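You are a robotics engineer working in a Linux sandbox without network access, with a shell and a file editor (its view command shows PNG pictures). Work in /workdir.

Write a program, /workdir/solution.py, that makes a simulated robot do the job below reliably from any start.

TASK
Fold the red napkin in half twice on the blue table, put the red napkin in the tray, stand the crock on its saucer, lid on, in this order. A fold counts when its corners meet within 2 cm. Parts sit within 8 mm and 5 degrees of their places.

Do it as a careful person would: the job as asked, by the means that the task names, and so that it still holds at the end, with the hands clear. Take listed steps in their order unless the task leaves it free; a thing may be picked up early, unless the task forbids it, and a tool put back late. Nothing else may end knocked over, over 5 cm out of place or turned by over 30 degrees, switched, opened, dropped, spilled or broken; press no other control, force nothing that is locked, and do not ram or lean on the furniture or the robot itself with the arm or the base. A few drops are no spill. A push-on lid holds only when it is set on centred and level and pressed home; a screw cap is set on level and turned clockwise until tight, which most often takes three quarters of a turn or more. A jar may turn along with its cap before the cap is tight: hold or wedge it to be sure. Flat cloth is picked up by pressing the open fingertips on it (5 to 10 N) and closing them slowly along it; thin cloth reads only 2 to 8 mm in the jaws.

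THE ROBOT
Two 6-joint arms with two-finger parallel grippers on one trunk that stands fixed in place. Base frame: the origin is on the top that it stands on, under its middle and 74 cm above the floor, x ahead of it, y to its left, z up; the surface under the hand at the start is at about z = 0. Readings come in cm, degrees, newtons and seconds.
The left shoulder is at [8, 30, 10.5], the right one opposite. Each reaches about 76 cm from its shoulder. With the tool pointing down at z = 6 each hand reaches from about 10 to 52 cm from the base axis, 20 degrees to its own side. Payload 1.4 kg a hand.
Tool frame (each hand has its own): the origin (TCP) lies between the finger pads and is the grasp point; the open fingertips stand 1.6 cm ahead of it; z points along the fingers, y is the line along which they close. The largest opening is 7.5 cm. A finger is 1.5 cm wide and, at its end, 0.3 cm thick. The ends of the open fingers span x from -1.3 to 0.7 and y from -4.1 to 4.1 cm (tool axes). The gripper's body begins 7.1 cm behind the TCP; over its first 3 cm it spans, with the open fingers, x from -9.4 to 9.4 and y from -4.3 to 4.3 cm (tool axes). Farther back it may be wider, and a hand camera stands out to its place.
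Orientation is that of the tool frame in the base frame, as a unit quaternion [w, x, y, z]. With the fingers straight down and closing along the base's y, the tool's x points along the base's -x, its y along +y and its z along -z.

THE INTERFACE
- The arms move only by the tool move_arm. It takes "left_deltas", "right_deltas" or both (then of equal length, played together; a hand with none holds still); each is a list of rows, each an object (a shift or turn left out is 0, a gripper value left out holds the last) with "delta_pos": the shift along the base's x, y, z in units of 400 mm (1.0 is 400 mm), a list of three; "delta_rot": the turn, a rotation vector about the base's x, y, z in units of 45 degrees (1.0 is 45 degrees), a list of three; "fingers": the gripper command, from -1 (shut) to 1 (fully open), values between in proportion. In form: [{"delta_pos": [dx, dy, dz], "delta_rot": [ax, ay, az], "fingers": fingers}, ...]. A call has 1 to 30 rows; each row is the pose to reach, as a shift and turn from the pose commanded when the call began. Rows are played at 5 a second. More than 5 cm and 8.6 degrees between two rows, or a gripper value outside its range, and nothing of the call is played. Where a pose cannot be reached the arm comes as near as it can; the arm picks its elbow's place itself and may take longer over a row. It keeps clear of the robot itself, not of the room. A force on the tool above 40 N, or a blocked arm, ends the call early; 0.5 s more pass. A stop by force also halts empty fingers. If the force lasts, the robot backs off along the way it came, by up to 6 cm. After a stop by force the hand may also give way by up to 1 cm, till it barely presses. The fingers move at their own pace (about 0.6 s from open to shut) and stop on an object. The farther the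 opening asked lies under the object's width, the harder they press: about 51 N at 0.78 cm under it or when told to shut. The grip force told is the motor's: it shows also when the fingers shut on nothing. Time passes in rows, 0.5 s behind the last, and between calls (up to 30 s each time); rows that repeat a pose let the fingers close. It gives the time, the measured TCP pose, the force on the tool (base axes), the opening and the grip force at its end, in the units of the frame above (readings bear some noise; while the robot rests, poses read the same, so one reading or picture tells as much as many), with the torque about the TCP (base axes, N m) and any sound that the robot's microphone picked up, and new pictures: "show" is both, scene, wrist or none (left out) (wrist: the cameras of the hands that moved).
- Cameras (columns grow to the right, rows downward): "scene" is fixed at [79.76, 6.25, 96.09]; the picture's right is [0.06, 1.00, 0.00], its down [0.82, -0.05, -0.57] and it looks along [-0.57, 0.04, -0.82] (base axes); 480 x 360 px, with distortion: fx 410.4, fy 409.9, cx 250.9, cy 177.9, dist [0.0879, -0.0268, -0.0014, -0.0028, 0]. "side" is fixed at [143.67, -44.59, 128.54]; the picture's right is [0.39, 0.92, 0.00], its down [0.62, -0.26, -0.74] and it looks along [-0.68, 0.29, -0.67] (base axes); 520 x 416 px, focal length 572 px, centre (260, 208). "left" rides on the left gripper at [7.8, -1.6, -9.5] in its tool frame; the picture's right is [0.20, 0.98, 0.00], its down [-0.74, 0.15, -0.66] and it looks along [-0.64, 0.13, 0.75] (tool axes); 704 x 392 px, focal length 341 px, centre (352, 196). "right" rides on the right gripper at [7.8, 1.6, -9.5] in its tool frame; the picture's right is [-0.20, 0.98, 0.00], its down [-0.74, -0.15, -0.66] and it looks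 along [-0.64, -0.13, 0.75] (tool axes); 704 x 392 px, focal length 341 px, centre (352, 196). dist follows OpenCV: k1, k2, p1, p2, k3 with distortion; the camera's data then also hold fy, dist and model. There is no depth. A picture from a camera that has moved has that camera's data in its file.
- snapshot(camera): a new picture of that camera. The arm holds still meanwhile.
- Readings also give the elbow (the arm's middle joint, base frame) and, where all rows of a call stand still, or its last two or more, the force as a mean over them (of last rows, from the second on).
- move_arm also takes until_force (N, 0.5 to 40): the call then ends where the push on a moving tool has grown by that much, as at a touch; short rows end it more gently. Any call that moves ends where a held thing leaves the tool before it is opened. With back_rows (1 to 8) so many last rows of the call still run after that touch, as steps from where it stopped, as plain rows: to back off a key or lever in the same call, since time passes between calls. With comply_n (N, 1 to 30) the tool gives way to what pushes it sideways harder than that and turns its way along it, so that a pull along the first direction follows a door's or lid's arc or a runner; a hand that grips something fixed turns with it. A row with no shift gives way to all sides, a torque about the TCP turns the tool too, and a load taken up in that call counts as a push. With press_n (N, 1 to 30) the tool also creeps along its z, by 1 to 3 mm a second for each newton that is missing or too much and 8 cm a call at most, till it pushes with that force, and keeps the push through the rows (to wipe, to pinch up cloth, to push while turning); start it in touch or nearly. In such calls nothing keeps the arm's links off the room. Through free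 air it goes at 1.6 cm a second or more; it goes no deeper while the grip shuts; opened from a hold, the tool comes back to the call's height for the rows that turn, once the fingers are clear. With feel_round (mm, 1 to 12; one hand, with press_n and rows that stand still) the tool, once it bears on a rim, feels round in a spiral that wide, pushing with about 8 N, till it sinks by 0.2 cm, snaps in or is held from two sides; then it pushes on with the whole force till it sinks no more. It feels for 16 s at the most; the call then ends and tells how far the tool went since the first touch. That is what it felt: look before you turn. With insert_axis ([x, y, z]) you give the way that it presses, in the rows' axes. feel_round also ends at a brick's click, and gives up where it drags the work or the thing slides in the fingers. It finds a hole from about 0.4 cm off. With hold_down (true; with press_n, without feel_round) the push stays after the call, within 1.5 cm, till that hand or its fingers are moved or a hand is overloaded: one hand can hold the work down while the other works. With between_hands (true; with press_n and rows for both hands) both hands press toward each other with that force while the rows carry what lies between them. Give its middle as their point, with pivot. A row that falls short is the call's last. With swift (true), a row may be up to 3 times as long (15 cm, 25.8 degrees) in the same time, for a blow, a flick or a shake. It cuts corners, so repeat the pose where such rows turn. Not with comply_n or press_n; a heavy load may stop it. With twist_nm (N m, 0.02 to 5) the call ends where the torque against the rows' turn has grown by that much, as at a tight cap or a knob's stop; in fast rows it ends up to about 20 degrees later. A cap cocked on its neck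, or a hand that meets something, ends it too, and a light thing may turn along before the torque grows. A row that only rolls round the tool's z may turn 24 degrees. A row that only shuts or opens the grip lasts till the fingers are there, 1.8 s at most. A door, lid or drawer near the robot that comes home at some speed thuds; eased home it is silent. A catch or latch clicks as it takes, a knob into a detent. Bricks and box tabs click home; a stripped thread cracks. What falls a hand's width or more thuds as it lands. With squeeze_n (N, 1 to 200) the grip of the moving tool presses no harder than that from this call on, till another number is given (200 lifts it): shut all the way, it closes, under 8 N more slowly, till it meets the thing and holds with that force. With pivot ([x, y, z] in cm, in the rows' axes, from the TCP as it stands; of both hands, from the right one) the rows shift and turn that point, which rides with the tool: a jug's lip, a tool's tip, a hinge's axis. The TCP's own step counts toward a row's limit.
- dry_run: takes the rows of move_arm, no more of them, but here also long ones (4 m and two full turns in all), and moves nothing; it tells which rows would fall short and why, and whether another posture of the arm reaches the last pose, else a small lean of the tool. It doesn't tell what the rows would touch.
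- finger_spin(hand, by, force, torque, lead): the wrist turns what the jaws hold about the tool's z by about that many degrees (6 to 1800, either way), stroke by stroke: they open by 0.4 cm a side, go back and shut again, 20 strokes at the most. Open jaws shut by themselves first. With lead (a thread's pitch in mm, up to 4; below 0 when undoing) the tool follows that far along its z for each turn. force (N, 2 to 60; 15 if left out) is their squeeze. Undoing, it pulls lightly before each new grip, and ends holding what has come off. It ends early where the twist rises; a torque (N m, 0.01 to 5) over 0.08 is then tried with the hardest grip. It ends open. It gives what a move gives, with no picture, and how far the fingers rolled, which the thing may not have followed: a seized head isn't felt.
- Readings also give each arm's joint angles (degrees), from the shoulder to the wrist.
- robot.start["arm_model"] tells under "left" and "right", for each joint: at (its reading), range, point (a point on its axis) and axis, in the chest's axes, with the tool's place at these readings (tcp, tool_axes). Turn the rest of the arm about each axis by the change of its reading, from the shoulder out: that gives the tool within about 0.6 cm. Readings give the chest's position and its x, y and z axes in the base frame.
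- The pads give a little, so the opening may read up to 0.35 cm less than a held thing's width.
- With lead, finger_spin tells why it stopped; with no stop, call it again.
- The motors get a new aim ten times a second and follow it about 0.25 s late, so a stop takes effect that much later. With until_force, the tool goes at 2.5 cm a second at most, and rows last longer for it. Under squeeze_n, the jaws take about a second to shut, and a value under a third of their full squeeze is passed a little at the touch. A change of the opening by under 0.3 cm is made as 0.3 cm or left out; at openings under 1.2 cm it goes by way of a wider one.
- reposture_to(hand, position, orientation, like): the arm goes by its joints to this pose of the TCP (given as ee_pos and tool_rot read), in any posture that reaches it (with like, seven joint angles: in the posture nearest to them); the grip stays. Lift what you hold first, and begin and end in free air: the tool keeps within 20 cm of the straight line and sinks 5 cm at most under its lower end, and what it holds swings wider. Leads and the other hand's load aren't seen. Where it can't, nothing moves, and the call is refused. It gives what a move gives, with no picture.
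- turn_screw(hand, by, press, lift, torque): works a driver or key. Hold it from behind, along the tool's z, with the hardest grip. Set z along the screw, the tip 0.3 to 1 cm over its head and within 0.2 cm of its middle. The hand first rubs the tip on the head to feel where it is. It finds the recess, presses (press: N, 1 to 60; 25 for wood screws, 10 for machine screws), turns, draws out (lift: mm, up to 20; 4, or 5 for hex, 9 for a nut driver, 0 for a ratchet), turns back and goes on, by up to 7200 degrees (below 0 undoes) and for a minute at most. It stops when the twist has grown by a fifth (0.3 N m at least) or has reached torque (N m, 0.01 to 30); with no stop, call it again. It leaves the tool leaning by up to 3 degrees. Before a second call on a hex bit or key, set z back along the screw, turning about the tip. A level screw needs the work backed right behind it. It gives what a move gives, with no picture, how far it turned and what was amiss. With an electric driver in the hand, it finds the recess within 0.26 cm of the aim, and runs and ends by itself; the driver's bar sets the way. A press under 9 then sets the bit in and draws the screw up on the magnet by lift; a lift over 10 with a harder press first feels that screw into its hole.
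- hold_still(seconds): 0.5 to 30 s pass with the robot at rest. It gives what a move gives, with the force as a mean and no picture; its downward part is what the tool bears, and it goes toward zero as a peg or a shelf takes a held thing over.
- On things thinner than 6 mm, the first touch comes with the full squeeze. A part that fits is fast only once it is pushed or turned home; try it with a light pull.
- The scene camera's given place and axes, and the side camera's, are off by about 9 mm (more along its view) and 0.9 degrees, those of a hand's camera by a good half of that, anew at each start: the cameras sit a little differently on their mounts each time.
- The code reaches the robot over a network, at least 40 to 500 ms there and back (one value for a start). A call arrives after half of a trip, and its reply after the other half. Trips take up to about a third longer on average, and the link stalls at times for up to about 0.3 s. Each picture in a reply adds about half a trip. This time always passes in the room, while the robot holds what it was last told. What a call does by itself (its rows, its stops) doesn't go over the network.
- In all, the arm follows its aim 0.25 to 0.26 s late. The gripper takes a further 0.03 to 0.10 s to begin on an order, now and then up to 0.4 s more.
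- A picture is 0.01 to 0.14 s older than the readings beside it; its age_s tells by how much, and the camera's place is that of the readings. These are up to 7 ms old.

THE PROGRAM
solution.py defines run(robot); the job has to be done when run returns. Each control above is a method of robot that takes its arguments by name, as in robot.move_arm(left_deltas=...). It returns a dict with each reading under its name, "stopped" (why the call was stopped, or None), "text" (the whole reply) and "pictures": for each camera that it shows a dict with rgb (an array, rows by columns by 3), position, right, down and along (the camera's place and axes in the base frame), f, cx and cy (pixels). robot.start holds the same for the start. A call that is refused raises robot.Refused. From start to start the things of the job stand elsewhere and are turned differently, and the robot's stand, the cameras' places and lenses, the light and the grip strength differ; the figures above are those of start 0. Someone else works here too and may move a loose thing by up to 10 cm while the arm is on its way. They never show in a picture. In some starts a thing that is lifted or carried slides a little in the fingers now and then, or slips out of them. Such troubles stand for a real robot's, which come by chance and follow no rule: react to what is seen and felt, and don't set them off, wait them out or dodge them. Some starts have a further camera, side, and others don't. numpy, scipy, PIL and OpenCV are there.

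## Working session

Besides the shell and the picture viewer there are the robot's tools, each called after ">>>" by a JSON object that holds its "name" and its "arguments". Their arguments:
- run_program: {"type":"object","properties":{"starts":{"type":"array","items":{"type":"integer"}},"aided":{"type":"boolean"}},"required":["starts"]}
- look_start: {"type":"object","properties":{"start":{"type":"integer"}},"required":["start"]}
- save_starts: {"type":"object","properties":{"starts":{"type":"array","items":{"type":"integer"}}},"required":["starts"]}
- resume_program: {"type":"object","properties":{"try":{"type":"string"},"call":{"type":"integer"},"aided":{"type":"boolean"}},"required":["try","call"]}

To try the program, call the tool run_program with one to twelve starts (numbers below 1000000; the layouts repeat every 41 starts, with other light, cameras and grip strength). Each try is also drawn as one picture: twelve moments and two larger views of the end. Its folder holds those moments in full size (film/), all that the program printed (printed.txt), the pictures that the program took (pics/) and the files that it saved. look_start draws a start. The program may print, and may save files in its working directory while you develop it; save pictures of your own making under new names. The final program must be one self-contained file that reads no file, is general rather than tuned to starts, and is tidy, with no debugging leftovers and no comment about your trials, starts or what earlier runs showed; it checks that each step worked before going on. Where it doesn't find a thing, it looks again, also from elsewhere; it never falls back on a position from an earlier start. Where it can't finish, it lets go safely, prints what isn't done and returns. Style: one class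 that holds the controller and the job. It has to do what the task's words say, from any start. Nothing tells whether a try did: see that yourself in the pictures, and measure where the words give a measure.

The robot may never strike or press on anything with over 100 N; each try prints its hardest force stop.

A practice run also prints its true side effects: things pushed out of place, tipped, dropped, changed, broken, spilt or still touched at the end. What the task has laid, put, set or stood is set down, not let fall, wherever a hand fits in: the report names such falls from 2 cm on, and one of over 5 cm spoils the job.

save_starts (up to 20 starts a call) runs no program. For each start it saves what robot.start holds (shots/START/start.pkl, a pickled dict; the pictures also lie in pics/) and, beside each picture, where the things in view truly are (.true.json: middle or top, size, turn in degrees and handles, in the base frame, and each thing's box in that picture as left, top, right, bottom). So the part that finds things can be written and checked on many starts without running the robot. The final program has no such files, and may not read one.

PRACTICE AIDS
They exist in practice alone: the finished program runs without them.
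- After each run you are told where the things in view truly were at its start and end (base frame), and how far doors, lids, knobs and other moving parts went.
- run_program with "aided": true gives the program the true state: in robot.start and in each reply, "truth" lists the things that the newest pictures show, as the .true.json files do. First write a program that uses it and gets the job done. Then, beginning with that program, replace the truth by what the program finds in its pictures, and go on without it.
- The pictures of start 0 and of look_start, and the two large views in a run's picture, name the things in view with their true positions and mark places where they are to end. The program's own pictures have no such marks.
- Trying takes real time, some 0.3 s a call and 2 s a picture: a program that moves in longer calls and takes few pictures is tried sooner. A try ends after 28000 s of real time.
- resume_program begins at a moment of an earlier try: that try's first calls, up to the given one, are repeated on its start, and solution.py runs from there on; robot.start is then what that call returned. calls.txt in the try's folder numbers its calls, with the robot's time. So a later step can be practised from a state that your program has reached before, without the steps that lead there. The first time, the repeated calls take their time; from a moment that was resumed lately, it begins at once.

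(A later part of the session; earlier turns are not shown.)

```bash
cd /workdir; cat dev/p4_base.py
```

```text
# ---------------------------------------------------------------- controller and job

class Unfinished(Exception):
    """A step of the job could not be done."""


REST = {"left": vec(20, -15, 65, 80, 0, 0), "right": vec(-20, -15, 65, 80, 0, 0)}
SWEEP = [vec(az, -10, 65, 82, 28 * way, 105 * way) for az, way in ((-10, -1), (30, 1), (70, -1), (-30, 1), (20, 0), (85, 1))]
HOME = joints("left", vec(39, 30, 11), DOWN)  # the posture at which the tool's place reads true
SPREAD = np.r_[0.4, 0.4, 0.4, 2.3, 1.3, 2.2, np.full(3, 0.38), np.full(3, 0.35), np.full(3, 0.17)]


class Job:
    def __init__(self, robot):
        self.robot = robot
        self.state = robot.start
        self.errors = {h: np.zeros(15) for h in HANDS}
        self.errors.update(scene=np.zeros(6), side=np.zeros(6))
        self.aim = {h: self.reading(h) for h in HANDS}
        self.jaws = {h: 7.5 for h in HANDS}
        self.adrift = set()  # hands whose aim is known only roughly, since a row fell short
        self.holding = set()  # hands that have pinched the napkin and not let it go
        self.places = {}
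        self.disturbed = False  # whether a thing has been moved since room for the napkin was chosen
        self.loose = None  # where the open corners of the folded napkin lie
        self.lenience = 0.0  # by how much the checks of the folds have been eased
        self.lookouts = {}
        self.blues = {}  # of each camera, the bluest colour in each of its pictures

    # ------------------------------------------------------------ moving

    def reading(self, hand):
        return vec(*self.state[hand + "_ee_pos"]), from_quat(self.state[hand + "_tool_rot"])

    def angles(self, hand):
        return joints(hand, *self.reading(hand))

    def pose(self, hand):
        return self.true(hand, self.angles(hand))

    def shift(self, hand, e):
        return forward(hand, HOME)[0] - forward(hand, HOME + e[:6])[0] + e[12:]

    def true(self, hand, q, errors=None):
        """Where the tool truly is at these readings; the errors are of joints, camera mount and tool."""
        e = self.errors[hand] if errors is None else errors
        p, R = forward(hand, q + e[:6])
        return p + self.shift(hand, e), R

    def width(self, hand):
        return self.state[hand + "_width"]

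    def posture(self, hand, p, R):
        """Joint readings that truly put the tool at p, turned as nearly to R as the arm reaches; or None."""
        offsets = self.errors[hand][:6]
        p = p - self.shift(hand, self.errors[hand])
        axis = np.cross(vec(*(p[:2] - BASE[hand]), 0), UP)
        for extra in sorted(np.arange(-70, 125, 1.5), key=abs):
            leaning = turn(axis, extra) @ R
            q = joints(hand, p, leaning)
            for _ in range(3):
                if abs(q[5]) > 113:
                    leaning = turn(leaning[:, 2], math.copysign(112, q[5]) - q[5]) @ leaning
                    q = joints(hand, p, leaning)
            if slack(q - offsets) > 0 and unhindered(hand, q):
                return q - offsets
        return None

    def command(self, hand, p, R):
        q = self.posture(hand, p, R)
        if q is None:
            raise Unfinished("a place is out of reach")
        return q

    def exactly(self, hand, p, R, margin=1.0):
        """The arm's balls if it reaches this very pose, else None."""
        q = joints(hand, p - self.shift(hand, self.errors[hand]), R)
        if slack(q - self.errors[hand][:6]) > margin and unhindered(hand, q):
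            return body(hand, q)
        return None

    def leeway(self, poses):
        """The least shift along x that brings all of these (hand, place, turn) into reach."""
        for x in sorted(np.arange(-15, 15.1, 1.5), key=lambda x: abs(x - 0.1)):
            if all(self.posture(hand, p + (x, 0, 0), R) is not None for hand, p, R in poses):
                return vec(x, 0, 0)
        raise Unfinished("a place is out of reach")

    def within_reach(self, hand, p, R):
        """This pose of an empty hand, shifted along x as far as need be, or else with the tool upright."""
        try:
            return p + self.leeway([(hand, p, R)]), R
        except Unfinished:
            R = tool(heading(p[:2] - BASE[hand]))
            return p + self.leeway([(hand, p, R)]), R

    def play(self, tracks, jaws=None, rest=0, **options):
        """Send each hand through its joint angles, a row each; jaws gives openings in cm, one or one a row."""
        count = max(len(t) for t in tracks.values()) + rest
        for first in range(0, count, 30):
            rows, aim, widths = {}, {}, {}
            for hand, track in tracks.items():
                p0, R0 = self.aim[hand]
                opening = np.broadcast_to((jaws or {}).get(hand, self.jaws[hand]), count)
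                rows[hand + "_deltas"] = []
                for k in range(first, min(count, first + 30)):
                    p, R = aim[hand] = forward(hand, track[min(k, len(track) - 1)])
                    widths[hand] = float(opening[k])
                    rows[hand + "_deltas"].append({"delta_pos": ((p - p0) / 40).tolist(),
                                                   "delta_rot": (rotvec(R @ R0.T) / 45).tolist(),
                                                   "fingers": min(1.0, widths[hand] / 3.75 - 1)})
            try:
                self.state = self.robot.move_arm(**rows, **options)
            except self.robot.Refused as refusal:
                raise Unfinished(f"a move was refused ({refusal})") from refusal
            self.aim.update(aim)
            self.jaws.update(widths)
            if self.state["stopped"] or "out of reach" in self.state["text"]:
                for hand in tracks:
                    if self.state["stopped"] or "short by 0.0 cm" not in self.state["text"]:
                        self.aim[hand] = self.reading(hand)
                    else:
                        self.aim[hand] = self.aim[hand][0], self.reading(hand)[1]
                if not self.state["stopped"]:
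                    self.adrift.update(tracks)
                return False
        return True

    def thin(self, routes, step):
        """Rows along finely sampled joint routes, none longer than step cm or the matching turn."""
        def resampled(route, marks, way):
            return np.array([np.interp(marks, way, joint) for joint in np.transpose(route)]).T
        routes = {h: resampled(r, np.arange(2 * len(r) - 1) / 2, range(len(r))) for h, r in routes.items()}
        lengths = []
        for hand, route in routes.items():
            poses = [forward(hand, q) for q in route]
            lengths.append([max(np.linalg.norm(b[0] - a[0]) / step,
                                np.linalg.norm(rotvec(b[1] @ a[1].T)) / max(7.5, 1.65 * step))
                            for a, b in zip(poses, poses[1:])])
        way = np.r_[0, np.cumsum(np.max(lengths, axis=0) + 1e-6)]
        marks = np.linspace(0, way[-1], math.ceil(way[-1]) + 1)[1:]
        return {h: resampled(r, marks, way) for h, r in routes.items()}

    def aimed(self, hand):
        return joints(hand, *self.aim[hand])

    def route(self, hand, goal):
        """Joint angles on the way to these, with the hand kept up."""
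        route = np.linspace(self.aimed(hand), goal, 21)
        floor = min(forward(hand, route[0])[0][2], forward(hand, goal)[0][2], 14)
        for q in route[1:-1]:
            while forward(hand, q)[0][2] < floor and q[1] > -30:
                q[1] -= 1
        return route

    def swing(self, goals, jaws=None, step=8.0, **options):
        """Go by the joints to these angles, with empty hands; by way of their rest if the arms would come close."""
        left, right = (self.route(h, goals.get(h, self.aimed(h)))[2:-2:2] for h in HANDS)
        idle = [h for h in HANDS if h not in self.holding]
        if idle and min(gap(body("left", a), body("right", b)) for a, b in zip(left, right)) < APART - 1:
            self.play(self.thin({h: self.route(h, REST[h]) for h in idle}, step), swift=True)
        return self.play(self.thin({h: self.route(h, q) for h, q in goals.items()}, step), jaws, swift=step > 4.6, **options)

    def rest(self, *hands):
        """Take empty hands out of the way."""
        if any(np.abs(self.aimed(h) - REST[h]).max() > 0.1 for h in hands):
            self.swing({h: REST[h] for h in hands})
        for hand in self.adrift.intersection(hands):
            p, R = self.aim[hand] = forward(hand, REST[hand])
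            self.state = self.robot.reposture_to(hand=hand, position=p.tolist(), orientation=to_quat(R),
                                                 like=self.state[hand + "_joint angles"])
            self.adrift.remove(hand)

    def glide(self, ways, jaws=None, step=4.0, **options):
        """Take each hand in straight lines through its list of true poses."""
        routes = {}
        for hand, way in ways.items():
            way = [self.true(hand, self.aimed(hand))] + list(way)
            route = [self.aimed(hand)]
            for (p0, R0), (p1, R1) in zip(way, way[1:]):
                spin = rotvec(R1 @ R0.T)
                for s in np.linspace(0, 1, 9)[1:]:
                    R = Rotation.from_rotvec(spin * s, degrees=True).as_matrix() @ R0
                    q = self.posture(hand, p0 + (p1 - p0) * s, R)
                    route.append(route[-1] if q is None else q)
            routes[hand] = route
        return self.play(self.thin(routes, step), jaws, **options)

    def settle(self, goals, within=0.15, tries=3):
        """Take out what the soft joints lag behind these true poses."""
        for _ in range(tries):
            tracks = {}
            for hand, (p, R) in goals.items():
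                q = self.posture(hand, p, R)
                if q is not None and np.linalg.norm(self.pose(hand)[0] - p) > within:
                    tracks[hand] = [self.aimed(hand) + np.clip(q - self.angles(hand), -2, 2)]
                    tracks[hand][0][3] = min(tracks[hand][0][3], 87.0)
            if not tracks or not self.play(tracks):
                break

    def hold(self, jaws, rows=1, **options):
        return self.play({h: [self.aimed(h)] * rows for h in jaws}, jaws, **options)

    # ------------------------------------------------------------ seeing

    def placed(self, view, errors=None):
        """The view with its camera where it truly was."""
        e = self.errors[view["name"]] if errors is None else errors
        if view["name"] in HANDS:
            p, R = self.true(view["name"], view["q"], e)
            at, axes = self.mount(view["name"], e)
            return dict(view, at=p + R @ at, axes=axes @ R.T)
        spin = Rotation.from_rotvec(e[3:], degrees=True).as_matrix()
        return dict(view, at=view["given"][0] + e[:3], axes=view["given"][1] @ spin.T)

    def mount(self, hand, errors=None):
        e = self.errors[hand] if errors is None else errors
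        return CAMERA_AT[hand] + e[6:9], CAMERA_AXES[hand] @ Rotation.from_rotvec(e[9:12], degrees=True).as_matrix().T

    def view(self, name, picture):
        rgb = np.asarray(picture["rgb"])
        smooth = cv2.GaussianBlur(rgb.astype(np.float32), (0, 0), 0.8)
        view = {"name": name, "rgb": rgb, "f": picture["f"], "fy": picture.get("fy", picture["f"]),
                "cx": picture["cx"], "cy": picture["cy"], "dist": picture.get("dist"),
                "given": (vec(*picture["position"]), np.array([picture["right"], picture["down"], picture["along"]])),
                "colours": log_colours(rgb), "warm": smooth[..., 0] - smooth[..., 2], "free": np.ones(rgb.shape[:2], np.uint8)}
        self.blues.setdefault(name, []).append(bluest(view["colours"]))
        self.paint(view)
        if name in HANDS:
            view["q"], view["width"] = self.angles(name), self.width(name)
            view["free"] = unhidden(*self.mount(name), view["width"], 7 if self.errors[name].any() else 20)
        return self.placed(view)

    def paint(self, view):
        """Tell the materials in a picture by comparison with the table, the bluest thing in its camera's first pictures."""
        seen, known = bluest(view["colours"]), max(self.blues[view["name"]][:5], key=blueness)
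        view["tints"] = view["colours"] - (seen if abs(blueness(seen - known)) < 0.1 else known)
        view["is"] = materials(view["tints"])

    def look(self, name):
        return self.view(name, self.robot.snapshot(camera=name)["pictures"][name])

    def lookout_table(self, hand):
        """Random postures at base angle 0 from which the hand camera looks downward."""
        if hand not in self.lookouts:
            rng = np.random.default_rng(0)
            rows = []
            for q in rng.uniform([0, -28, 32, 55, -55, -112], [0, 65, 125, 82, 55, 112], (4000, 6)):
                p, R = forward(hand, q)
                at, axes = p + R @ CAMERA_AT[hand], CAMERA_AXES[hand] @ R.T
                if p[2] > 13 and at[2] > 17 and axes[2, 2] < -0.45 and p[0] > 16:
                    rows.append((q, at - vec(*BASE[hand], 0), axes, p[2]))
            self.lookouts[hand] = [np.array(column) for column in zip(*rows)]
        return self.lookouts[hand]

    def lookout(self, hand, points, width, unlike=(), other=None, above=13):
        """Joint angles from which the hand camera shows these points best."""
        qs, at, axes, height = self.lookout_table(hand)
        free = unhidden(*self.mount(hand), width, 18)
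        free[:14], free[-14:], free[:, :14], free[:, -14:] = 0, 0, 0, 0
        local = points[::1 + len(points) // 24] - vec(*BASE[hand], 0)
        ranked = []
        for az in np.clip(heading(local.mean(0)) + np.arange(-30, 31, 10), -95, 95):
            sight = (local @ turn(UP, az))[None] - at[:, None]
            d = sight @ axes.transpose(0, 2, 1)
            uv = (vec(352, 196) + 340.7 * d[..., :2] / np.maximum(d[..., 2:], 0.5)).astype(int)
            seen = free[np.clip(uv[..., 1], 0, 391), np.clip(uv[..., 0], 0, 703)]
            far = np.linalg.norm(sight, axis=2)
            merit = (seen * np.minimum(1, 30 / far) * (sight[..., 2] / far) ** 2).mean(1) * seen.mean(1) ** 2
            q = qs + vec(az, 0, 0, 0, 0, 0)
            score = merit * np.exp(-np.abs(q - self.aimed(hand)).max(1) / 400) * (height > above)
            for used in unlike:
                score = score * step_up(np.abs(q - used).max(1), 0, 110)
            order = np.argsort(-score)
            ranked += [(score[i], q[i]) for i in np.r_[order[:40], order[40:600:8]]]
        others = body(OTHER[hand], self.aimed(OTHER[hand]) if other is None else other)
        for score, q in sorted(ranked, key=lambda r: -r[0]):
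            way = np.linspace(q, self.aimed(hand), 7)[:5]
            if all(gap(body(hand, on_way), others) > APART + 1 and unhindered(hand, on_way) for on_way in way):
                return q - self.errors[hand][:6]
        return REST[hand]

    # ------------------------------------------------------------ finding the things, and the arms' errors

    def visit(self, goals, width=7.5):
        """Pictures from the hand cameras at these joint angles."""
        self.swing(goals, {h: width for h in goals}, step=9.0, rest=1)
        return [self.look(h) for h in goals]

    def find_things(self, views):
        taken = []
        for name, room in (("tray", 15), ("saucer", 8), ("lid", 7), ("crock", 7), ("napkin", 0)):
            self.places[name] = spot(views, name, taken)
            if self.places[name] is not None:
                taken.append((self.places[name], room))
        return len(taken) == 5

    def survey(self):
        """Find every thing, and fit the errors of joints and cameras to the things' outlines."""
        views = [self.view(n, p) for n, p in self.state["pictures"].items()]
        self.glide({h: [(self.pose(h)[0] + 5 * UP, turn(self.pose(h)[1][:, 1], -15) @ self.pose(h)[1])] for h in HANDS})
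        for k, posture in enumerate(SWEEP):
            views += self.visit({h: posture * MIRROR[h] for h in HANDS})
            if k in (1, 2):
                views += [self.look(n) for n in ("scene", "side") if n in self.robot.start["pictures"]]
            for view in views if k else ():
                self.paint(view)
            if k and self.find_things(views):
                break
        else:
            raise Unfinished("not found: " + ", ".join(n for n, p in self.places.items() if p is None))
        self.calibrate(views, (30, 14, 7))
        used = {h: [v["q"] for v in views if v["name"] == h] for h in HANDS}
        for k in range(4):
            goals = {}
            for hand in HANDS:
                near = sorted(STUFF, key=lambda n: np.linalg.norm(self.places[n][:2] - BASE[hand]))
                near = [n for n in near if np.linalg.norm(self.places[n][:2] - BASE[hand]) < 48] or near[:1]
                name = near[k % len(near)]
                goals[hand] = self.lookout(hand, outline(name, self.places[name])[::4], 7.5, used[hand][1:],
                                           goals.get(OTHER[hand], REST[OTHER[hand]]))
                used[hand].append(goals[hand])
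            views += self.visit(goals)
        self.calibrate(views, (14, 7, 4))
        self.inside = table_top([self.placed(v) for v in views])

    def spotted(self, views, name):
        """A thing's rough place in these pictures, away from the other things; or None."""
        others = [n for n in STUFF if n != name and name != "napkin"]
        return spot(views, name, [(self.places[n], 15 if n == "tray" else 4) for n in others])

    def search(self, name):
        """Look round the table for a thing whose place is not known any more."""
        self.rest(*HANDS)
        views = [self.look("scene")]
        for posture in SWEEP:
            views += self.visit({h: posture * MIRROR[h] for h in HANDS}, 0.0)
            found = self.spotted(views, name)
            if found is not None:
                self.places[name] = found
                return
        raise Unfinished(f"the {name} is not to be seen")

    def watch(self, view, names=STUFF):
        """Follow the rigid things that a picture of the scene shows away from their places; which they are."""
        moved = []
        for name in names:
            found = measure([view], name, self.places[name])
            rough = self.spotted([view], name) if found is None else None
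            found = found if rough is None else measure([view], name, rough)
            if found is not None and 1.5 < np.linalg.norm((found - self.places[name])[:2]) < 13:
                self.places[name] = found
                moved.append(name)
        self.disturbed |= bool(moved)
        return moved

    def calibrate(self, views, reaches):
        """Least squares over the errors of arms and cameras and the places of the rigid things."""
        names = list(self.errors) + list(STUFF)
        value = lambda n: self.errors[n] if n in self.errors else self.places[n]
        ends = np.cumsum([len(value(n)) for n in names])
        part = {n: np.arange(end - len(value(n)), end) for n, end in zip(names, ends)}
        x = np.concatenate([value(n) for n in names])
        mean, spread = x.copy(), np.full(len(x), 3.0)
        for n in self.errors:
            mean[part[n]], spread[part[n]] = 0, SPREAD if n in HANDS else 0.6
        spread[[part[n][2] for n in RIMS]] = 0.01
        tips = {(h, side): [] for h in HANDS for side in (-1, 1)}
        for view in views:
            if view["name"] in HANDS and view["width"] > 7.3:
                for side, uv in view.setdefault("tips", fingertips(view)).items():
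                    tips[view["name"], side].append(uv)

        def tip_misfit(hand, side, uv):
            def misfit(x):
                at, axes = self.mount(hand, x[part[hand]])
                return (project(dict(HAND_LENS, at=at, axes=axes), tip_point(side, 7.5))[0] - uv) / 1.2
            return misfit, part[hand][6:12], 99.0, 1.0

        def rim_misfit(view, reach):
            now = self.placed(view, x[part[view["name"]]])
            seen = {n: rim_edges(now, n, x[part[n]], reach if view["name"] in HANDS else reach / 2) for n in STUFF}
            seen = {n: s for n, s in seen.items() if len(s[0]) > 7}

            def misfit(x):
                now = self.placed(view, x[part[view["name"]]])
                return np.concatenate([((project(now, outline(n, x[part[n]])[k])[0] - uv) * normal).sum(1)
                                       for n, (k, uv, normal) in seen.items()])
            count = sum(len(s[0]) for s in seen.values())
            noise = 1.5 if view["name"] in HANDS else 0.7
            return misfit, np.concatenate([part[n] for n in [view["name"], *seen]]), reach / 3, \
                min(1, 10 / count) / noise ** 2 if count else 0

        for reach in reaches:
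            terms = [tip_misfit(h, side, np.median(uv, axis=0)) for (h, side), uv in tips.items() if uv]
            terms += [t for t in (rim_misfit(v, reach) for v in views) if t[3]]
            slopes = [np.transpose([(f(x + 0.01 * (np.arange(len(x)) == i)) - f(x)) * 100 for i in used])
                      for f, used, _, _ in terms]
            for _ in range(6):
                H, g = np.diag(spread ** -2), (x - mean) / spread ** 2
                for (f, used, scale, weight), J in zip(terms, slopes):
                    r = f(x)
                    w = weight / (1 + (r / scale) ** 2)
                    H[np.ix_(used, used)] += J.T @ (J * w[:, None])
                    g[used] += J.T @ (w * r)
                x = x - np.linalg.solve(H, g)
        for n in names:
            value(n)[:] = x[part[n]]
```

```bash
cd /workdir; cat dev/p5_spread.py
```

```text
    # ------------------------------------------------------------ room on the table

    def clearance(self, xy, things=STUFF):
        """Level distance from points to the nearest of these things or part of the robot's stand."""
        gaps = [distance_to(n, self.places[n], xy) for n in things] + [np.linalg.norm(xy, axis=-1) - 6]
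        for hand in HANDS:
            local = np.abs(xy - BASE[hand]) - (4.5, 10)
            gaps.append(np.linalg.norm(np.maximum(local, 0), axis=-1) + np.minimum(local.max(-1), 0))
        return np.min(gaps, axis=0)

    def crockery(self):
        """The crock and the lid as balls."""
        return np.array([[*self.places["crock"][:2], 2, 6.5], [*self.places["lid"][:2], 0, 4.5]])

    def room(self, things):
        """The coarse map's points, and their distance from these things and the table's edge."""
        xy = plane(MAP_ORIGIN, MAP_STEP, MAP_SHAPE, 0)[..., :2]
        room = np.minimum(self.clearance(xy, things), self.inside + 1.5)
        return xy, np.where((self.inside > -1) & (xy[..., 0] > 0), room, -50).astype(np.float32)

    def edge_distance(self, xy):
        """How far these points lie inside the table's edge."""
        cells = np.moveaxis((xy - MAP_ORIGIN) / MAP_STEP, -1, 0)
        return ndimage.map_coordinates(self.inside, cells, order=1, mode="nearest")

    def margin(self, xy):
        return self.edge_distance(np.reshape(xy, (-1, 2))).min()

    def best_zone(self, things):
        """Merit, middle and turn of the best square among these things on which to lay the napkin out."""
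        xy, room = self.room(things)
        grid = (np.indices((91, 91)) - 45.0).transpose(1, 2, 0) * MAP_STEP
        best = (-np.inf,)
        for angle in range(-50, 51, 5):
            axes = turn(UP, angle)[:2, :2]
            score = cv2.erode(room, (np.abs(grid @ axes).max(2) <= SIDE / 2).astype(np.uint8))
            score = np.minimum(score, 4) + 2 * np.minimum(score, 0)
            for hand, side in zip(HANDS, (1, -1)):
                near, far = (np.linalg.norm(xy + axes @ (u, 14 * side) - BASE[hand], axis=2) for u in (-14, 14))
                score = score - 0.1 * np.maximum(far - 46, 0) - 0.7 * np.maximum(np.maximum(near, far) - 57, 0)
                score = score - 0.25 * np.maximum(18 - near, 0)
                arm = xy + axes @ (-14, 14 * side) - BASE[hand]
                along = np.clip(-(arm @ BASE[hand]) / (arm ** 2).sum(2).clip(1), 0, 1)
                score = score - 0.4 * np.maximum(16 - np.linalg.norm(BASE[hand] + along[..., None] * arm, axis=2), 0)
            best = max(best, (score.max() - abs(angle) / 15, *xy[np.unravel_index(score.argmax(), score.shape)], angle))
        return best

    def plan_zone(self):
        """Choose that square; the things that have to make way for it."""
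        options = []
        for movable in ((), ("lid",), ("crock",), ("lid", "crock")):
            merit, *zone = self.best_zone([n for n in STUFF if n not in movable])
            options.append((merit - 2.5 * len(movable), zone, movable))
            if max(options)[0] > 3 - 2.5 * max(1, len(movable)):
                break
        merit, zone, movable = max(options)
        self.middle, self.axes = vec(*zone[:2], 0), turn(UP, zone[2])
        self.near = min(HANDS, key=lambda h: np.linalg.norm(self.middle[:2] - BASE[h]))
        self.far = OTHER[self.near]
        return movable

    def at(self, ahead, aside, z, hand):
        """A point given from the middle of that square; aside counts toward this hand's side."""
        return self.middle + self.axes @ vec(ahead, aside if hand == "left" else -aside, z)

    # ------------------------------------------------------------ handling cloth

    def hidden(self, camera):
        """Balls of the arms that stand between a camera and the table."""
        return [ball for h in HANDS for ball in body(h, self.angles(h) + self.errors[h][:6])[:6 if h == camera else None]
                if h != camera or ball[2] < 15]

    def map_napkin(self, hands, guess, matters=None, sharp=3.2):
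        """Picture the napkin, which should lie about a ring of points, till its outline is known where it matters."""
        points = plane(guess.mean(0)[:2] - CELL * CELLS / 2, CELL, (CELLS, CELLS), guess[0, 2])
        evidence, red = np.zeros((2, CELLS, CELLS)), np.zeros((CELLS, CELLS))
        used = {h: [] for h in hands}
        wanted = guess
        for k in range(4):
            hand = min(hands, key=lambda h: np.linalg.norm(wanted.mean(0)[:2] - BASE[h]) + 12 * len(used[h]))
            used[hand].append(self.lookout(hand, wanted, 0.0, used[hand]))
            views = self.visit({hand: used[hand][-1]}, 0.0)
            if not k:
                views.append(self.look("scene"))
                self.watch(views[-1])
            for view in views:
                new = cloth_evidence(view, points, self.hidden(view["name"]))
                evidence, red = np.maximum(evidence, new[:2]), np.where(new[0] > evidence[0], new[2], red)
            mask = silhouette(*evidence)
            if mask.sum() * CELL ** 2 > 30:
                edge = cv2.morphologyEx(mask, cv2.MORPH_GRADIENT, np.ones((7, 7), np.uint8)) > 0
                wanted = points[edge & (evidence.max(0) < sharp)]
                wanted = wanted[matters(wanted[:, :2])] if matters else wanted
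                if len(wanted) < 40:
                    break
        if mask.sum() * CELL ** 2 <= 30:
            raise Unfinished("the napkin is not to be seen")
        self.places["napkin"] = points[mask > 0].mean(0)
        return shape_of(points[..., :2], mask, red)

    def stance(self, hand, point, across, opening, other=None, askew=90, roll=0, overhang=-0.3, slant=(0, 0)):
        """The tool's turn for a pinch at a point, closing as nearly along a direction as it can; or None."""
        others = body(OTHER[hand], self.aimed(OTHER[hand]) if other is None else other)
        options = []
        for step in range(0, 360, 10):
            yaw, off = heading(across) + 90 + step, abs(wrap(step, 180))
            fingers = point + np.outer((-1, 1), turn(UP, yaw)[:2, 1]) * opening / 2
            rim = distance_to("tray", self.places["tray"], np.vstack([fingers, fingers + 1.2 * turn(UP, yaw)[:2, 0]]))
            room = min(self.clearance(fingers, RIMS).min() - 1, self.margin(fingers) + overhang, max(rim.min() - 0.9, -rim.max() - 1.8))
            cost = off / 20 + abs(wrap(yaw - heading(point - BASE[hand]) - roll)) / 100 + 3 * max(0, 1.0 - room)
            if off <= askew and room > 0.3:
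                options += [(cost + abs(lean - turn(UP, yaw)[:2, 0] @ slant) / 15, yaw, lean) for lean in range(-30, 41, 5)]
        for cost, yaw, lean in sorted(options):
            R = tool(yaw, lean)
            low, high = (self.exactly(hand, vec(*point, z) - 1.6 * R[:, 2], R) for z in (-1, 4))
            if low is not None and high is not None and gap(low, others) > APART and gap(low[6:-1], self.crockery()) > 0.5:
                return R
        return None

    def edge_grip(self, hand, edge, way, opening, layers=1, **options):
        """The grip with one finger on the cloth and one on the table beside its edge; or None."""
        point = edge + opening / 4 * way
        R = self.stance(hand, point, way, opening, **options)
        return None if R is None else Grip(point, dipped(R, -6.5 * (layers + 2 * math.hypot(*R[:2, 2])) / opening * way), way)

    def both(self, grip):
        """Grips for the two hands at once, by a function of a hand and the other's posture; or None."""
        grips, other = {}, REST[self.near]
        for hand in (self.far, self.near):
            grips[hand] = grip(hand, other)
            if grips[hand] is None:
                return None
            other = self.command(hand, vec(*grips[hand].point, 1.5), grips[hand].turn)
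        return grips

    def nudge(self, shifts, step=2.5, **options):
        """Shift the hands' aims, keeping what settle() has made up for."""
        ways = {}
        for hand, shift in shifts.items():
            p, R = self.true(hand, self.aimed(hand))
            ways[hand] = [(p + shift, R)]
        return self.glide(ways, step=step, **options)

    def tip(self, hand):
        p, R = self.pose(hand)
        return p + 1.6 * R[:, 2]

    def level(self, xy):
        """Height of what lies under a point: the table or the tray's floor."""
        return 0.6 if distance_to("tray", self.places["tray"], xy[:2]) < 0 else 0.0

    def press(self, grips, opening, within=0.3, firmer=0.0):
        """Set the fingertips down at each hand's point and turn, and press; how far they were sent below the touch."""
        # A leaning finger touches with its edge and slides ahead; the arm gives, which raises the finger farther from its base.
        touch = {h: vec(*(xy - 1.5 * R[:2, 2]), self.level(xy) + 0.5 * abs(R[2, 0])) for h, (xy, R, _) in grips.items()}
        turns = {h: dipped(R, (1.1 + 2 * firmer) * unit(xy - BASE[h])) for h, (xy, R, _) in grips.items()}
        above = lambda z: {h: (touch[h] + z * UP - 1.6 * R[:, 2], R) for h, R in turns.items()}
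        self.swing({h: self.command(h, *self.within_reach(h, *pose)) for h, pose in above(9).items()}, {h: opening for h in grips})
        self.glide({h: [pose] for h, pose in above(2.5).items()}, step=3.0)
        self.settle(above(2.5), within, tries=2)
        if any(np.linalg.norm((self.tip(h) - touch[h])[:2]) > 1.2 for h in grips):
            self.nudge({h: 7 * UP for h in grips})
            raise Unfinished("a hand did not get to the napkin")
        depth = {h: 0.3 + firmer + 0.024 * np.linalg.norm(grip.point - BASE[h]) for h, grip in grips.items()}
        self.nudge({h: (touch[h][2] - depth[h] - self.tip(h)[2]) * UP for h in grips}, step=0.8)
        more = {h: min(0.7, (10 - self.state[h + "_force"][2]) / 8) for h in grips if self.state[h + "_force"][2] < 7}
        if more:
            self.nudge({h: -d * UP for h, d in more.items()})
        return {h: d + more.get(h, 0) for h, d in depth.items()}

    def slide(self, grips, widths, share=0.5):
        """Take the pressed fingers through these openings while the one farther into the cloth stays; where that one is."""
        tracks, spots = {}, {}
        for hand, grip in grips.items():
            p, R = self.true(hand, self.aimed(hand))
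            inner = R[:, 1] * np.sign(R[:2, 1] @ grip.way) * (1, 1, 0)
            spots[hand] = self.tip(hand) + self.jaws[hand] / 2 * inner
            q, tracks[hand] = self.aimed(hand), []
            for width in widths:
                ahead = self.posture(hand, p + share * (self.jaws[hand] - width) * inner, R)
                q = q if ahead is None or np.abs(ahead - q).max() > 6.5 else ahead
                tracks[hand].append(q)
        self.play(tracks, {h: widths for h in grips})
        return spots

    def pinch(self, grips, opening, share=0.5, squeeze=None, **options):
        """Press the open fingertips on the cloth, shut them slowly and lift a little; where the cloth was taken."""
        depth = self.press(grips, opening, **options)
        self.holding.update(grips)
        widths = np.linspace(opening, 1.3, math.ceil((opening - 1.3) / (1.1 if share else 1.5)) + 1)[1:]
        spots = self.slide(grips, widths if squeeze else np.r_[widths, [0] * (3 if share else 1)], share)
        if squeeze:
            self.hold({h: 0 for h in grips}, 3, squeeze_n=squeeze)
        self.nudge({h: vec(*2 * share * grip.way, 2.5 + depth[h]) for h, grip in grips.items()})
        return spots

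    def holds(self, hand):
        return self.jaws[hand] == 0 and self.width(hand) > 0.04

    def let_go(self, hands, opening=4.0):
        """Open, draw the fingers back and make sure that no cloth has stayed on them."""
        low = {h: self.pose(h) for h in hands}
        ways = {h: [(p - 4 * R[:, 2] + z * UP, R) for z in (0, 5)] for h, (p, R) in low.items()}
        self.holding.difference_update(hands)
        for attempt in range(4):
            self.hold({h: opening for h in hands})
            self.glide({h: [self.within_reach(h, *pose) for pose in ways[h]] for h in hands}, step=3.0)
            self.hold({h: 0 for h in hands})
            hands = [h for h in hands if self.holds(h)]
            if not hands:
                return
            self.glide({h: [(low[h][0] + UP, low[h][1])] for h in hands}, step=3.0)
            opening = (1.5, 7.5, 4.0, 4.0)[attempt]
        raise Unfinished("the napkin clings to a finger")

    def carry(self, ways, step=4.0, rest=0):
        """Take the fingertips that hold the napkin through these points, each with the tool's turn if the arm reaches so."""
        poses = {h: [] for h in ways}
        for stop in zip(*ways.values()):
            shift = self.leeway([(h, p - 1.6 * R[:, 2], R) for h, (p, R) in zip(ways, stop)])
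            for hand, (p, R) in zip(ways, stop):
                R = self.true(hand, self.command(hand, p + shift - 1.6 * R[:, 2], R))[1]
                poses[hand].append((p + shift - 1.6 * R[:, 2], R))
        self.glide(poses, step=step, rest=rest)
        if self.state["stopped"] or not all(map(self.holds, ways)):
            raise Unfinished("the napkin slipped out of the fingers")

    def radial(self, hand, p, lean=15):
        return tool(heading(p[:2] - BASE[hand]), lean)

    def put_down(self):
        """Lower whatever the hands may still hold of the napkin onto the table, and clear them."""
        hands = sorted(self.holding)
        idle = [h for h in HANDS if h not in hands]
        if idle:
            self.nudge({h: max(0.1, 10 - self.tip(h)[2]) * UP for h in idle})
            self.rest(*idle)
        if hands:
            if max(self.tip(h)[2] for h in hands) > 7:
                ends = {h: self.at(-5, 11, 3, h) for h in hands}
                self.glide({h: [(p + 1.6 * UP, self.radial(h, p))] for h, p in ends.items()})
            self.let_go(hands)

    # ------------------------------------------------------------ laying the napkin out

    def take(self, hand, shape, merit, inset=0.0, missed=0, **options):
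        """Pinch the napkin at, or so far inside, the best tip of its outline that can be got at; where it is held."""
        for opening, layers in ((4.0, 1), (5.0, 1.8), (6.0, 2.5), (4.5, 0.7), (7.0, 2.0))[missed:]:
            score = merit(shape.rim) + 6 * pointed(shape)
            for _ in range(12):
                tip = shape.rim[score.argmax()]
                way = inward(shape, tip)
                grip = self.edge_grip(hand, tip + inset * way, way, opening, 0 if inset else layers, **options)
                if grip:
                    break
                score[np.linalg.norm(shape.rim - tip, axis=1) < 3] -= 100
            else:
                break
            spot = self.pinch({hand: grip}, opening)[hand]
            if self.width(hand) > 0.11:
                return spot
            self.let_go([hand])
            shape = self.map_napkin([hand], ring(tip, 8, 0.3), lambda xy: np.linalg.norm(xy - tip, axis=1) < 9)
        raise Unfinished("the napkin could not be pinched")

    def stretch(self, middle, turns, span):
        """Draw the hands apart until the cloth between them is taut; the span at which it is."""
        while True:
            self.carry({h: [(middle + self.axes[:, 1] * side * span / 2, turns[h])] for h, side in zip(HANDS, (1, -1))}, rest=1)
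            got = (self.tip("left") - self.tip("right")) @ self.axes[:, 1]
            if span - got > 2.5 or span > 39.5:
                return got
            span += 4.5

    def lay_out(self, square=False):
        """Lift the napkin with both hands and lay it on the table toward the robot; how far apart they hold it.

        If they hold two neighbouring corners squarely, the tools turn with the cloth, so that its edge stays straight.
        """
        def pair(ahead, z, span):
            edge = max(12, span / 2)
            return {self.far: self.at(ahead, edge, z, self.far), self.near: self.at(ahead, edge - span, z, self.far)}

        def turns(slope):
            if not square:
                return {h: self.radial(h, self.at(-5, 12, 0, h)) for h in HANDS}
            down, across = turn(self.axes[:, 1], slope) @ self.axes[:, 0], {h: self.middle - self.at(0, 1, 0, h) for h in HANDS}
            return {h: aligned(sense[h] * (across[h] - down), -UP) for h in HANDS}

        def through(*stops, **options):
            self.carry({h: [(pair(ahead, z, span)[h], turns(slope)[h]) for ahead, z, slope in stops] for h in HANDS}, **options)
        tips = {h: self.tip(h) for h in HANDS}
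        sense = {h: np.sign(self.pose(h)[1][:, 0] @ (tips[OTHER[h]] - tips[h])) for h in HANDS}
        span = np.linalg.norm((tips["left"] - tips["right"])[:2])
        raised = pair(4, 33, span - 2)
        self.carry({h: [(vec(*(0.96 * tips[h] + 0.04 * tips[OTHER[h]])[:2], 16), self.pose(h)[1]), (raised[h], turns(90)[h])]
                    for h in HANDS})
        span = self.stretch(sum(raised.values()) / 2, turns(90), span + 2) + 0.3
        deep, low = (29, 1.5) if span < 33 else (25, 3.5)
        first, last = deep - 5, -13.5
        while np.linalg.norm(pair(first, 0, span)[self.far][:2] - BASE[self.far]) > 71:
            first -= 1
        last += max(0, self.leeway([(h, p + 1.6 * UP, turns(0)[h]) for h, p in pair(last, low, span).items()])[0])
        through((first, deep + 3, 90), rest=3)
        # Unless it is to stay, the far side is drawn in further, to where it is easily pinched.
        rise = 0 if square else 2 * max(0, last + deep - 11)
        through((first - 3, deep - 1, 80), (last + 9, 8 + rise / 2, 40), (last, low + rise, 0), (last, low, 0), step=3.0)
        return span

    def lift_heap(self, hand, shape):
        """Take the napkin by a part that sticks out or, if it is folded, by its top layer, and let it hang."""
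        def merit(rim):
            cramped = 3 * np.maximum(4 - np.abs(self.clearance(rim)), 0)
            reach = np.linalg.norm(rim - BASE[hand], axis=1)
            return np.linalg.norm(rim - rim.mean(0), axis=1) - cramped - np.maximum(np.abs(reach - 36) - 16, 0)
        self.rest(OTHER[hand])
        loose, self.loose = self.loose, None
        if loose is None:
            here = self.take(hand, shape, merit)
        else:
            here = self.take(hand, shape, lambda rim: -np.linalg.norm(rim - nearest(loose, BASE[hand]), axis=1), inset=2.8)
        self.carry({hand: [(vec(*(0.8 * here + 0.2 * self.middle)[:2], 30), self.radial(hand, here))]})

    def draw_out(self, shape):
        """Let the heap hang from one hand and trail it on the table; the other hand takes the corner that hung lowest."""
        near, far = self.near, self.far
        if np.linalg.norm(shape.rim - BASE[near], axis=1).min() > 50:
            self.lift_heap(far, shape)
            self.carry({far: [(p, self.radial(far, self.middle)) for p in (self.at(0, 12, 42, far), self.at(0, -3, 4, far))]})
            self.let_go([far])
            self.rest(far)
            shape = self.map_napkin([near], ring(self.middle, 12, 0.3))
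        self.lift_heap(near, shape)
        top, end = self.at(2, 24, 40, far), self.at(-4, -20, 9, far)
        self.carry({near: [(p, self.radial(near, top)) for p in (self.at(2, 10, 45, far), top)]}, rest=3)
        self.carry({near: [(end, tool(0.6 * heading(top - end) + 0.4 * heading(end[:2] - BASE[near]), 25))]})
        way = unit((top - end)[:2])
        shape = self.map_napkin([far], ring(self.at(0, 5, 0, far), 9, 0.3), lambda xy: (xy - end[:2]) @ way > 12)
        self.take(far, shape, lambda rim: rim @ way)

    def take_next(self, shape, way):
        """With the free hand take the corner, one side's length from the held one, that lies farthest along a way."""
        held = self.tip(self.far)[:2]

        def merit(rim):
            return rim @ way - 3 * np.maximum(np.abs(np.linalg.norm(rim - held, axis=1) - 26.5) - 5, 0)
        self.take(self.near, shape, merit)

    def side_corners(self, shape, ks):
        """The tips of the outline at two corners, if they are a side's length apart with straight cloth between; else None."""
        box = corners(shape, self.axes[:, 0])
        a, b = box[list(ks)]
        along = unit(a - b)
        edge = shape.rim[np.abs((shape.rim - a) @ (-along[1], along[0])) < 8]
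        if abs(np.linalg.norm(a - b) - SIDE) < 2.5 and blunt(shape, (a, b)).max() < 2.8 and ragged(edge, box) < 2 and shape.area > 550:
            return {"left": nearest(shape.rim, a), "right": nearest(shape.rim, b)}
        return None

    def open_out(self):
        """Lay the napkin out from both hands, going from corner to corner till it hangs by one of its sides."""
        ahead = self.axes[:2, 0]
        for again in (True, True, True, False):
            span = self.lay_out()
            self.let_go([self.near])
            held = self.tip(self.far)[:2]
            shape = self.map_napkin([self.near], ring(self.at(6, 0, 0, self.far), 15, 0.3), lambda xy: (xy - held) @ ahead > 10)
            if not again or (span < SIDE + 3 or shape.area > 700) and self.side_corners(shape, FAR):
                break
            self.take_next(shape, ahead)
        self.let_go([self.far])

    def side_grips(self, shape, tips):
        """Grips on two neighbouring corners, rolled so that the tools can turn with the cloth; or None."""
        return self.both(lambda h, other: self.edge_grip(h, tips[h], inward(shape, tips[h]), 4.0, other=other,
                                                         askew=50, roll=self.roll(h)))

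    def roll(self, hand):
        return math.copysign(90, (self.at(0, 14, 0, hand)[:2] - BASE[hand]) @ self.axes[:2, 1])

    def take_side(self, grips):
        """Take two neighbouring corners, one with each hand."""
        self.pinch(grips, 4.0, share=0)
        for hand in [h for h in HANDS if self.width(h) <= 0.11]:
            self.let_go([hand])
            point = grips[hand].point
            shape = self.map_napkin([hand], ring(point, 8, 0.3), lambda xy: np.linalg.norm(xy - point, axis=1) < 9)
            self.take(hand, shape, lambda rim: -np.linalg.norm(rim - point, axis=1), roll=self.roll(hand))

    def stroke(self, grips):
        """One finger of each hand holds the cloth down while the other slides out toward its edge."""
        self.rest(*[h for h in HANDS if h not in grips])
        depth = self.press(grips, 1.3)
        self.slide(grips, np.linspace(1.3, 7.0, 6)[1:], share=0.65)
        self.nudge({h: (6 + depth[h]) * UP for h in grips})

    def smooth(self, ends):
        """Stroke the cloth flat toward these ends, each a point and the way into the cloth; two at once if the hands reach."""
        def grip(hand, end, inner, other):
            for angle in (0, 20, -20, 40, -40):
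                way = turn(UP, angle)[:2, :2] @ inner
                R = self.stance(hand, end + 1.7 * inner + 0.5 * way, way, 6.0, other, askew=10, overhang=9)
                if R is not None and self.margin(end + 5 * way) > 0.8:
                    return Grip(end + 1.7 * inner + 3.5 * way, dipped(R, 1.8 * way), way)
            return None
        grips = len(ends) == 2 and self.both(lambda h, other: grip(h, *ends[HANDS.index(h)], other))
        if grips:
            return self.stroke(grips)
        for end, inner in ends:
            for hand in sorted(HANDS, key=lambda h: abs(np.linalg.norm(end - BASE[h]) - 36)):
                found = grip(hand, end, inner, REST[OTHER[hand]])
                if found:
                    self.stroke({hand: found})
                    break

    def shifts(self, box, overhang=0.0):
        """The shifts by which the napkin can be slid over the table, each with a cost for the way and the place."""
        found, room = [], self.clearance(border(box)).min()
        for shift in sorted(2.0 * (np.indices((17, 17)).reshape(2, -1).T - 8), key=np.linalg.norm):
            passing = [self.clearance(border(box + s * shift)).min() for s in (0.25, 0.5, 0.75, 1)]
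            over = max(0, -self.margin(box + shift))
            if not shift.any() or min(passing) > min(0.5, room - 1) and over <= overhang:
                found.append((shift, 3 * max(0, 3.5 - passing[-1]) + over ** 2 + 0.1 * np.linalg.norm(shift) + 3 * shift.any()))
        return found

    def shove(self, box, shift):
        """Slide the napkin over the table with the fingertips; where its corners should be then."""
        middle, way = box.mean(0), unit(shift)
        point = middle + 0.55 * np.linalg.norm(max(border(box) - middle, key=lambda p: unit(p) @ way)) * way
        for hand in sorted(HANDS, key=lambda h: self.awkward(h, [point, point + shift])) if shift.any() else ():
            R = self.stance(hand, point, way, 1.3, REST[OTHER[hand]])
            if R is not None:
                self.rest(OTHER[hand])
                depth = self.press({hand: Grip(point, R, way)}, 1.3)[hand]
                self.nudge({hand: vec(*(shift + 2 * way), 0)}, step=1.2)  # the arm gives before the cloth begins to slide
                self.nudge({hand: (7 + depth) * UP})
                return box + shift
        return box

    def into_reach(self, shape, box, tips):
        """The best short shift of the napkin after which the hands get at two of its corners; or None."""
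        def works(shift):
            return self.side_grips(Shape(shape.cells + shift, shape.red, shape.rim + shift, shape.area), {h: tips[h] + shift for h in HANDS})
        shifts = [shift for shift, _ in sorted(self.shifts(box, 5.0), key=lambda s: s[1]) if 3 < np.linalg.norm(shift) < 8.5]
        return next((shift for shift in shifts if works(shift) and works(0.6 * shift)), None)

    def flatten(self, guess):
        """Map the napkin and, if it lies open, stroke its curled corners flat; its outline and corners."""
        for limit in (1.0, 1.4, math.inf):
            shape = self.map_napkin(HANDS, guess)
            box = corners(shape, self.axes[:, 0])
            curled, guess = blunt(shape, box) > limit, ring(box.mean(0), 19, 0.3)
            if not curled.any() or not lies_open(shape, box):
                return shape, box
            for ks in (FAR, NEAR):
                self.smooth([over_corner(box, k) for k in ks if curled[k]])

    def spread(self):
        """Lay the napkin out flat; its outline, its corners and the grips for its first fold."""
        guess, last, shoves = ring(self.places["napkin"], 11, 0.3), NEAR, 0
        for k in range(12):
            shape, box = self.flatten(guess)
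            if self.disturbed:
                self.make_room()
                continue
            # A corner that is tucked under on the far side would be hidden by the folds.
            flat = lies_open(shape, box) and blunt(shape, box[list(FAR)]).max() < 1.25 + 0.07 * k
            order = [NEAR, FAR] if flat or last == FAR else [FAR]
            tips = {ks: self.side_corners(shape, ks) for ks in order}
            grips = {ks: tips[ks] and self.side_grips(shape, tips[ks]) for ks in order}
            if flat and grips[NEAR]:
                return shape, box, grips[NEAR]
            shift = self.into_reach(shape, box, tips[order[0]]) if tips[order[0]] and not grips[order[0]] and shoves < 2 else None
            if shift is not None:
                guess, shoves = ring(self.shove(box, shift).mean(0), 19, 0.3), shoves + 1
                continue
            guess, last, shoves = ring(self.middle, 19, 0.3), next((ks for ks in order if grips[ks]), None), 0
            if last:
                self.take_side(grips[last])
                self.lay_out(square=True)
                self.let_go(HANDS, 3.0)
                continue
            if shape.area > 650:
                across = unit((self.at(0, -1, 0, self.far) - self.middle)[:2])
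                self.rest(self.near)
                self.take(self.far, shape, lambda rim: rim @ (0.5 * self.axes[:2, 0] - across))
                self.take_next(shape, across)
            else:
                self.draw_out(shape)
            self.open_out()
        raise Unfinished("the napkin would not lie flat")
```

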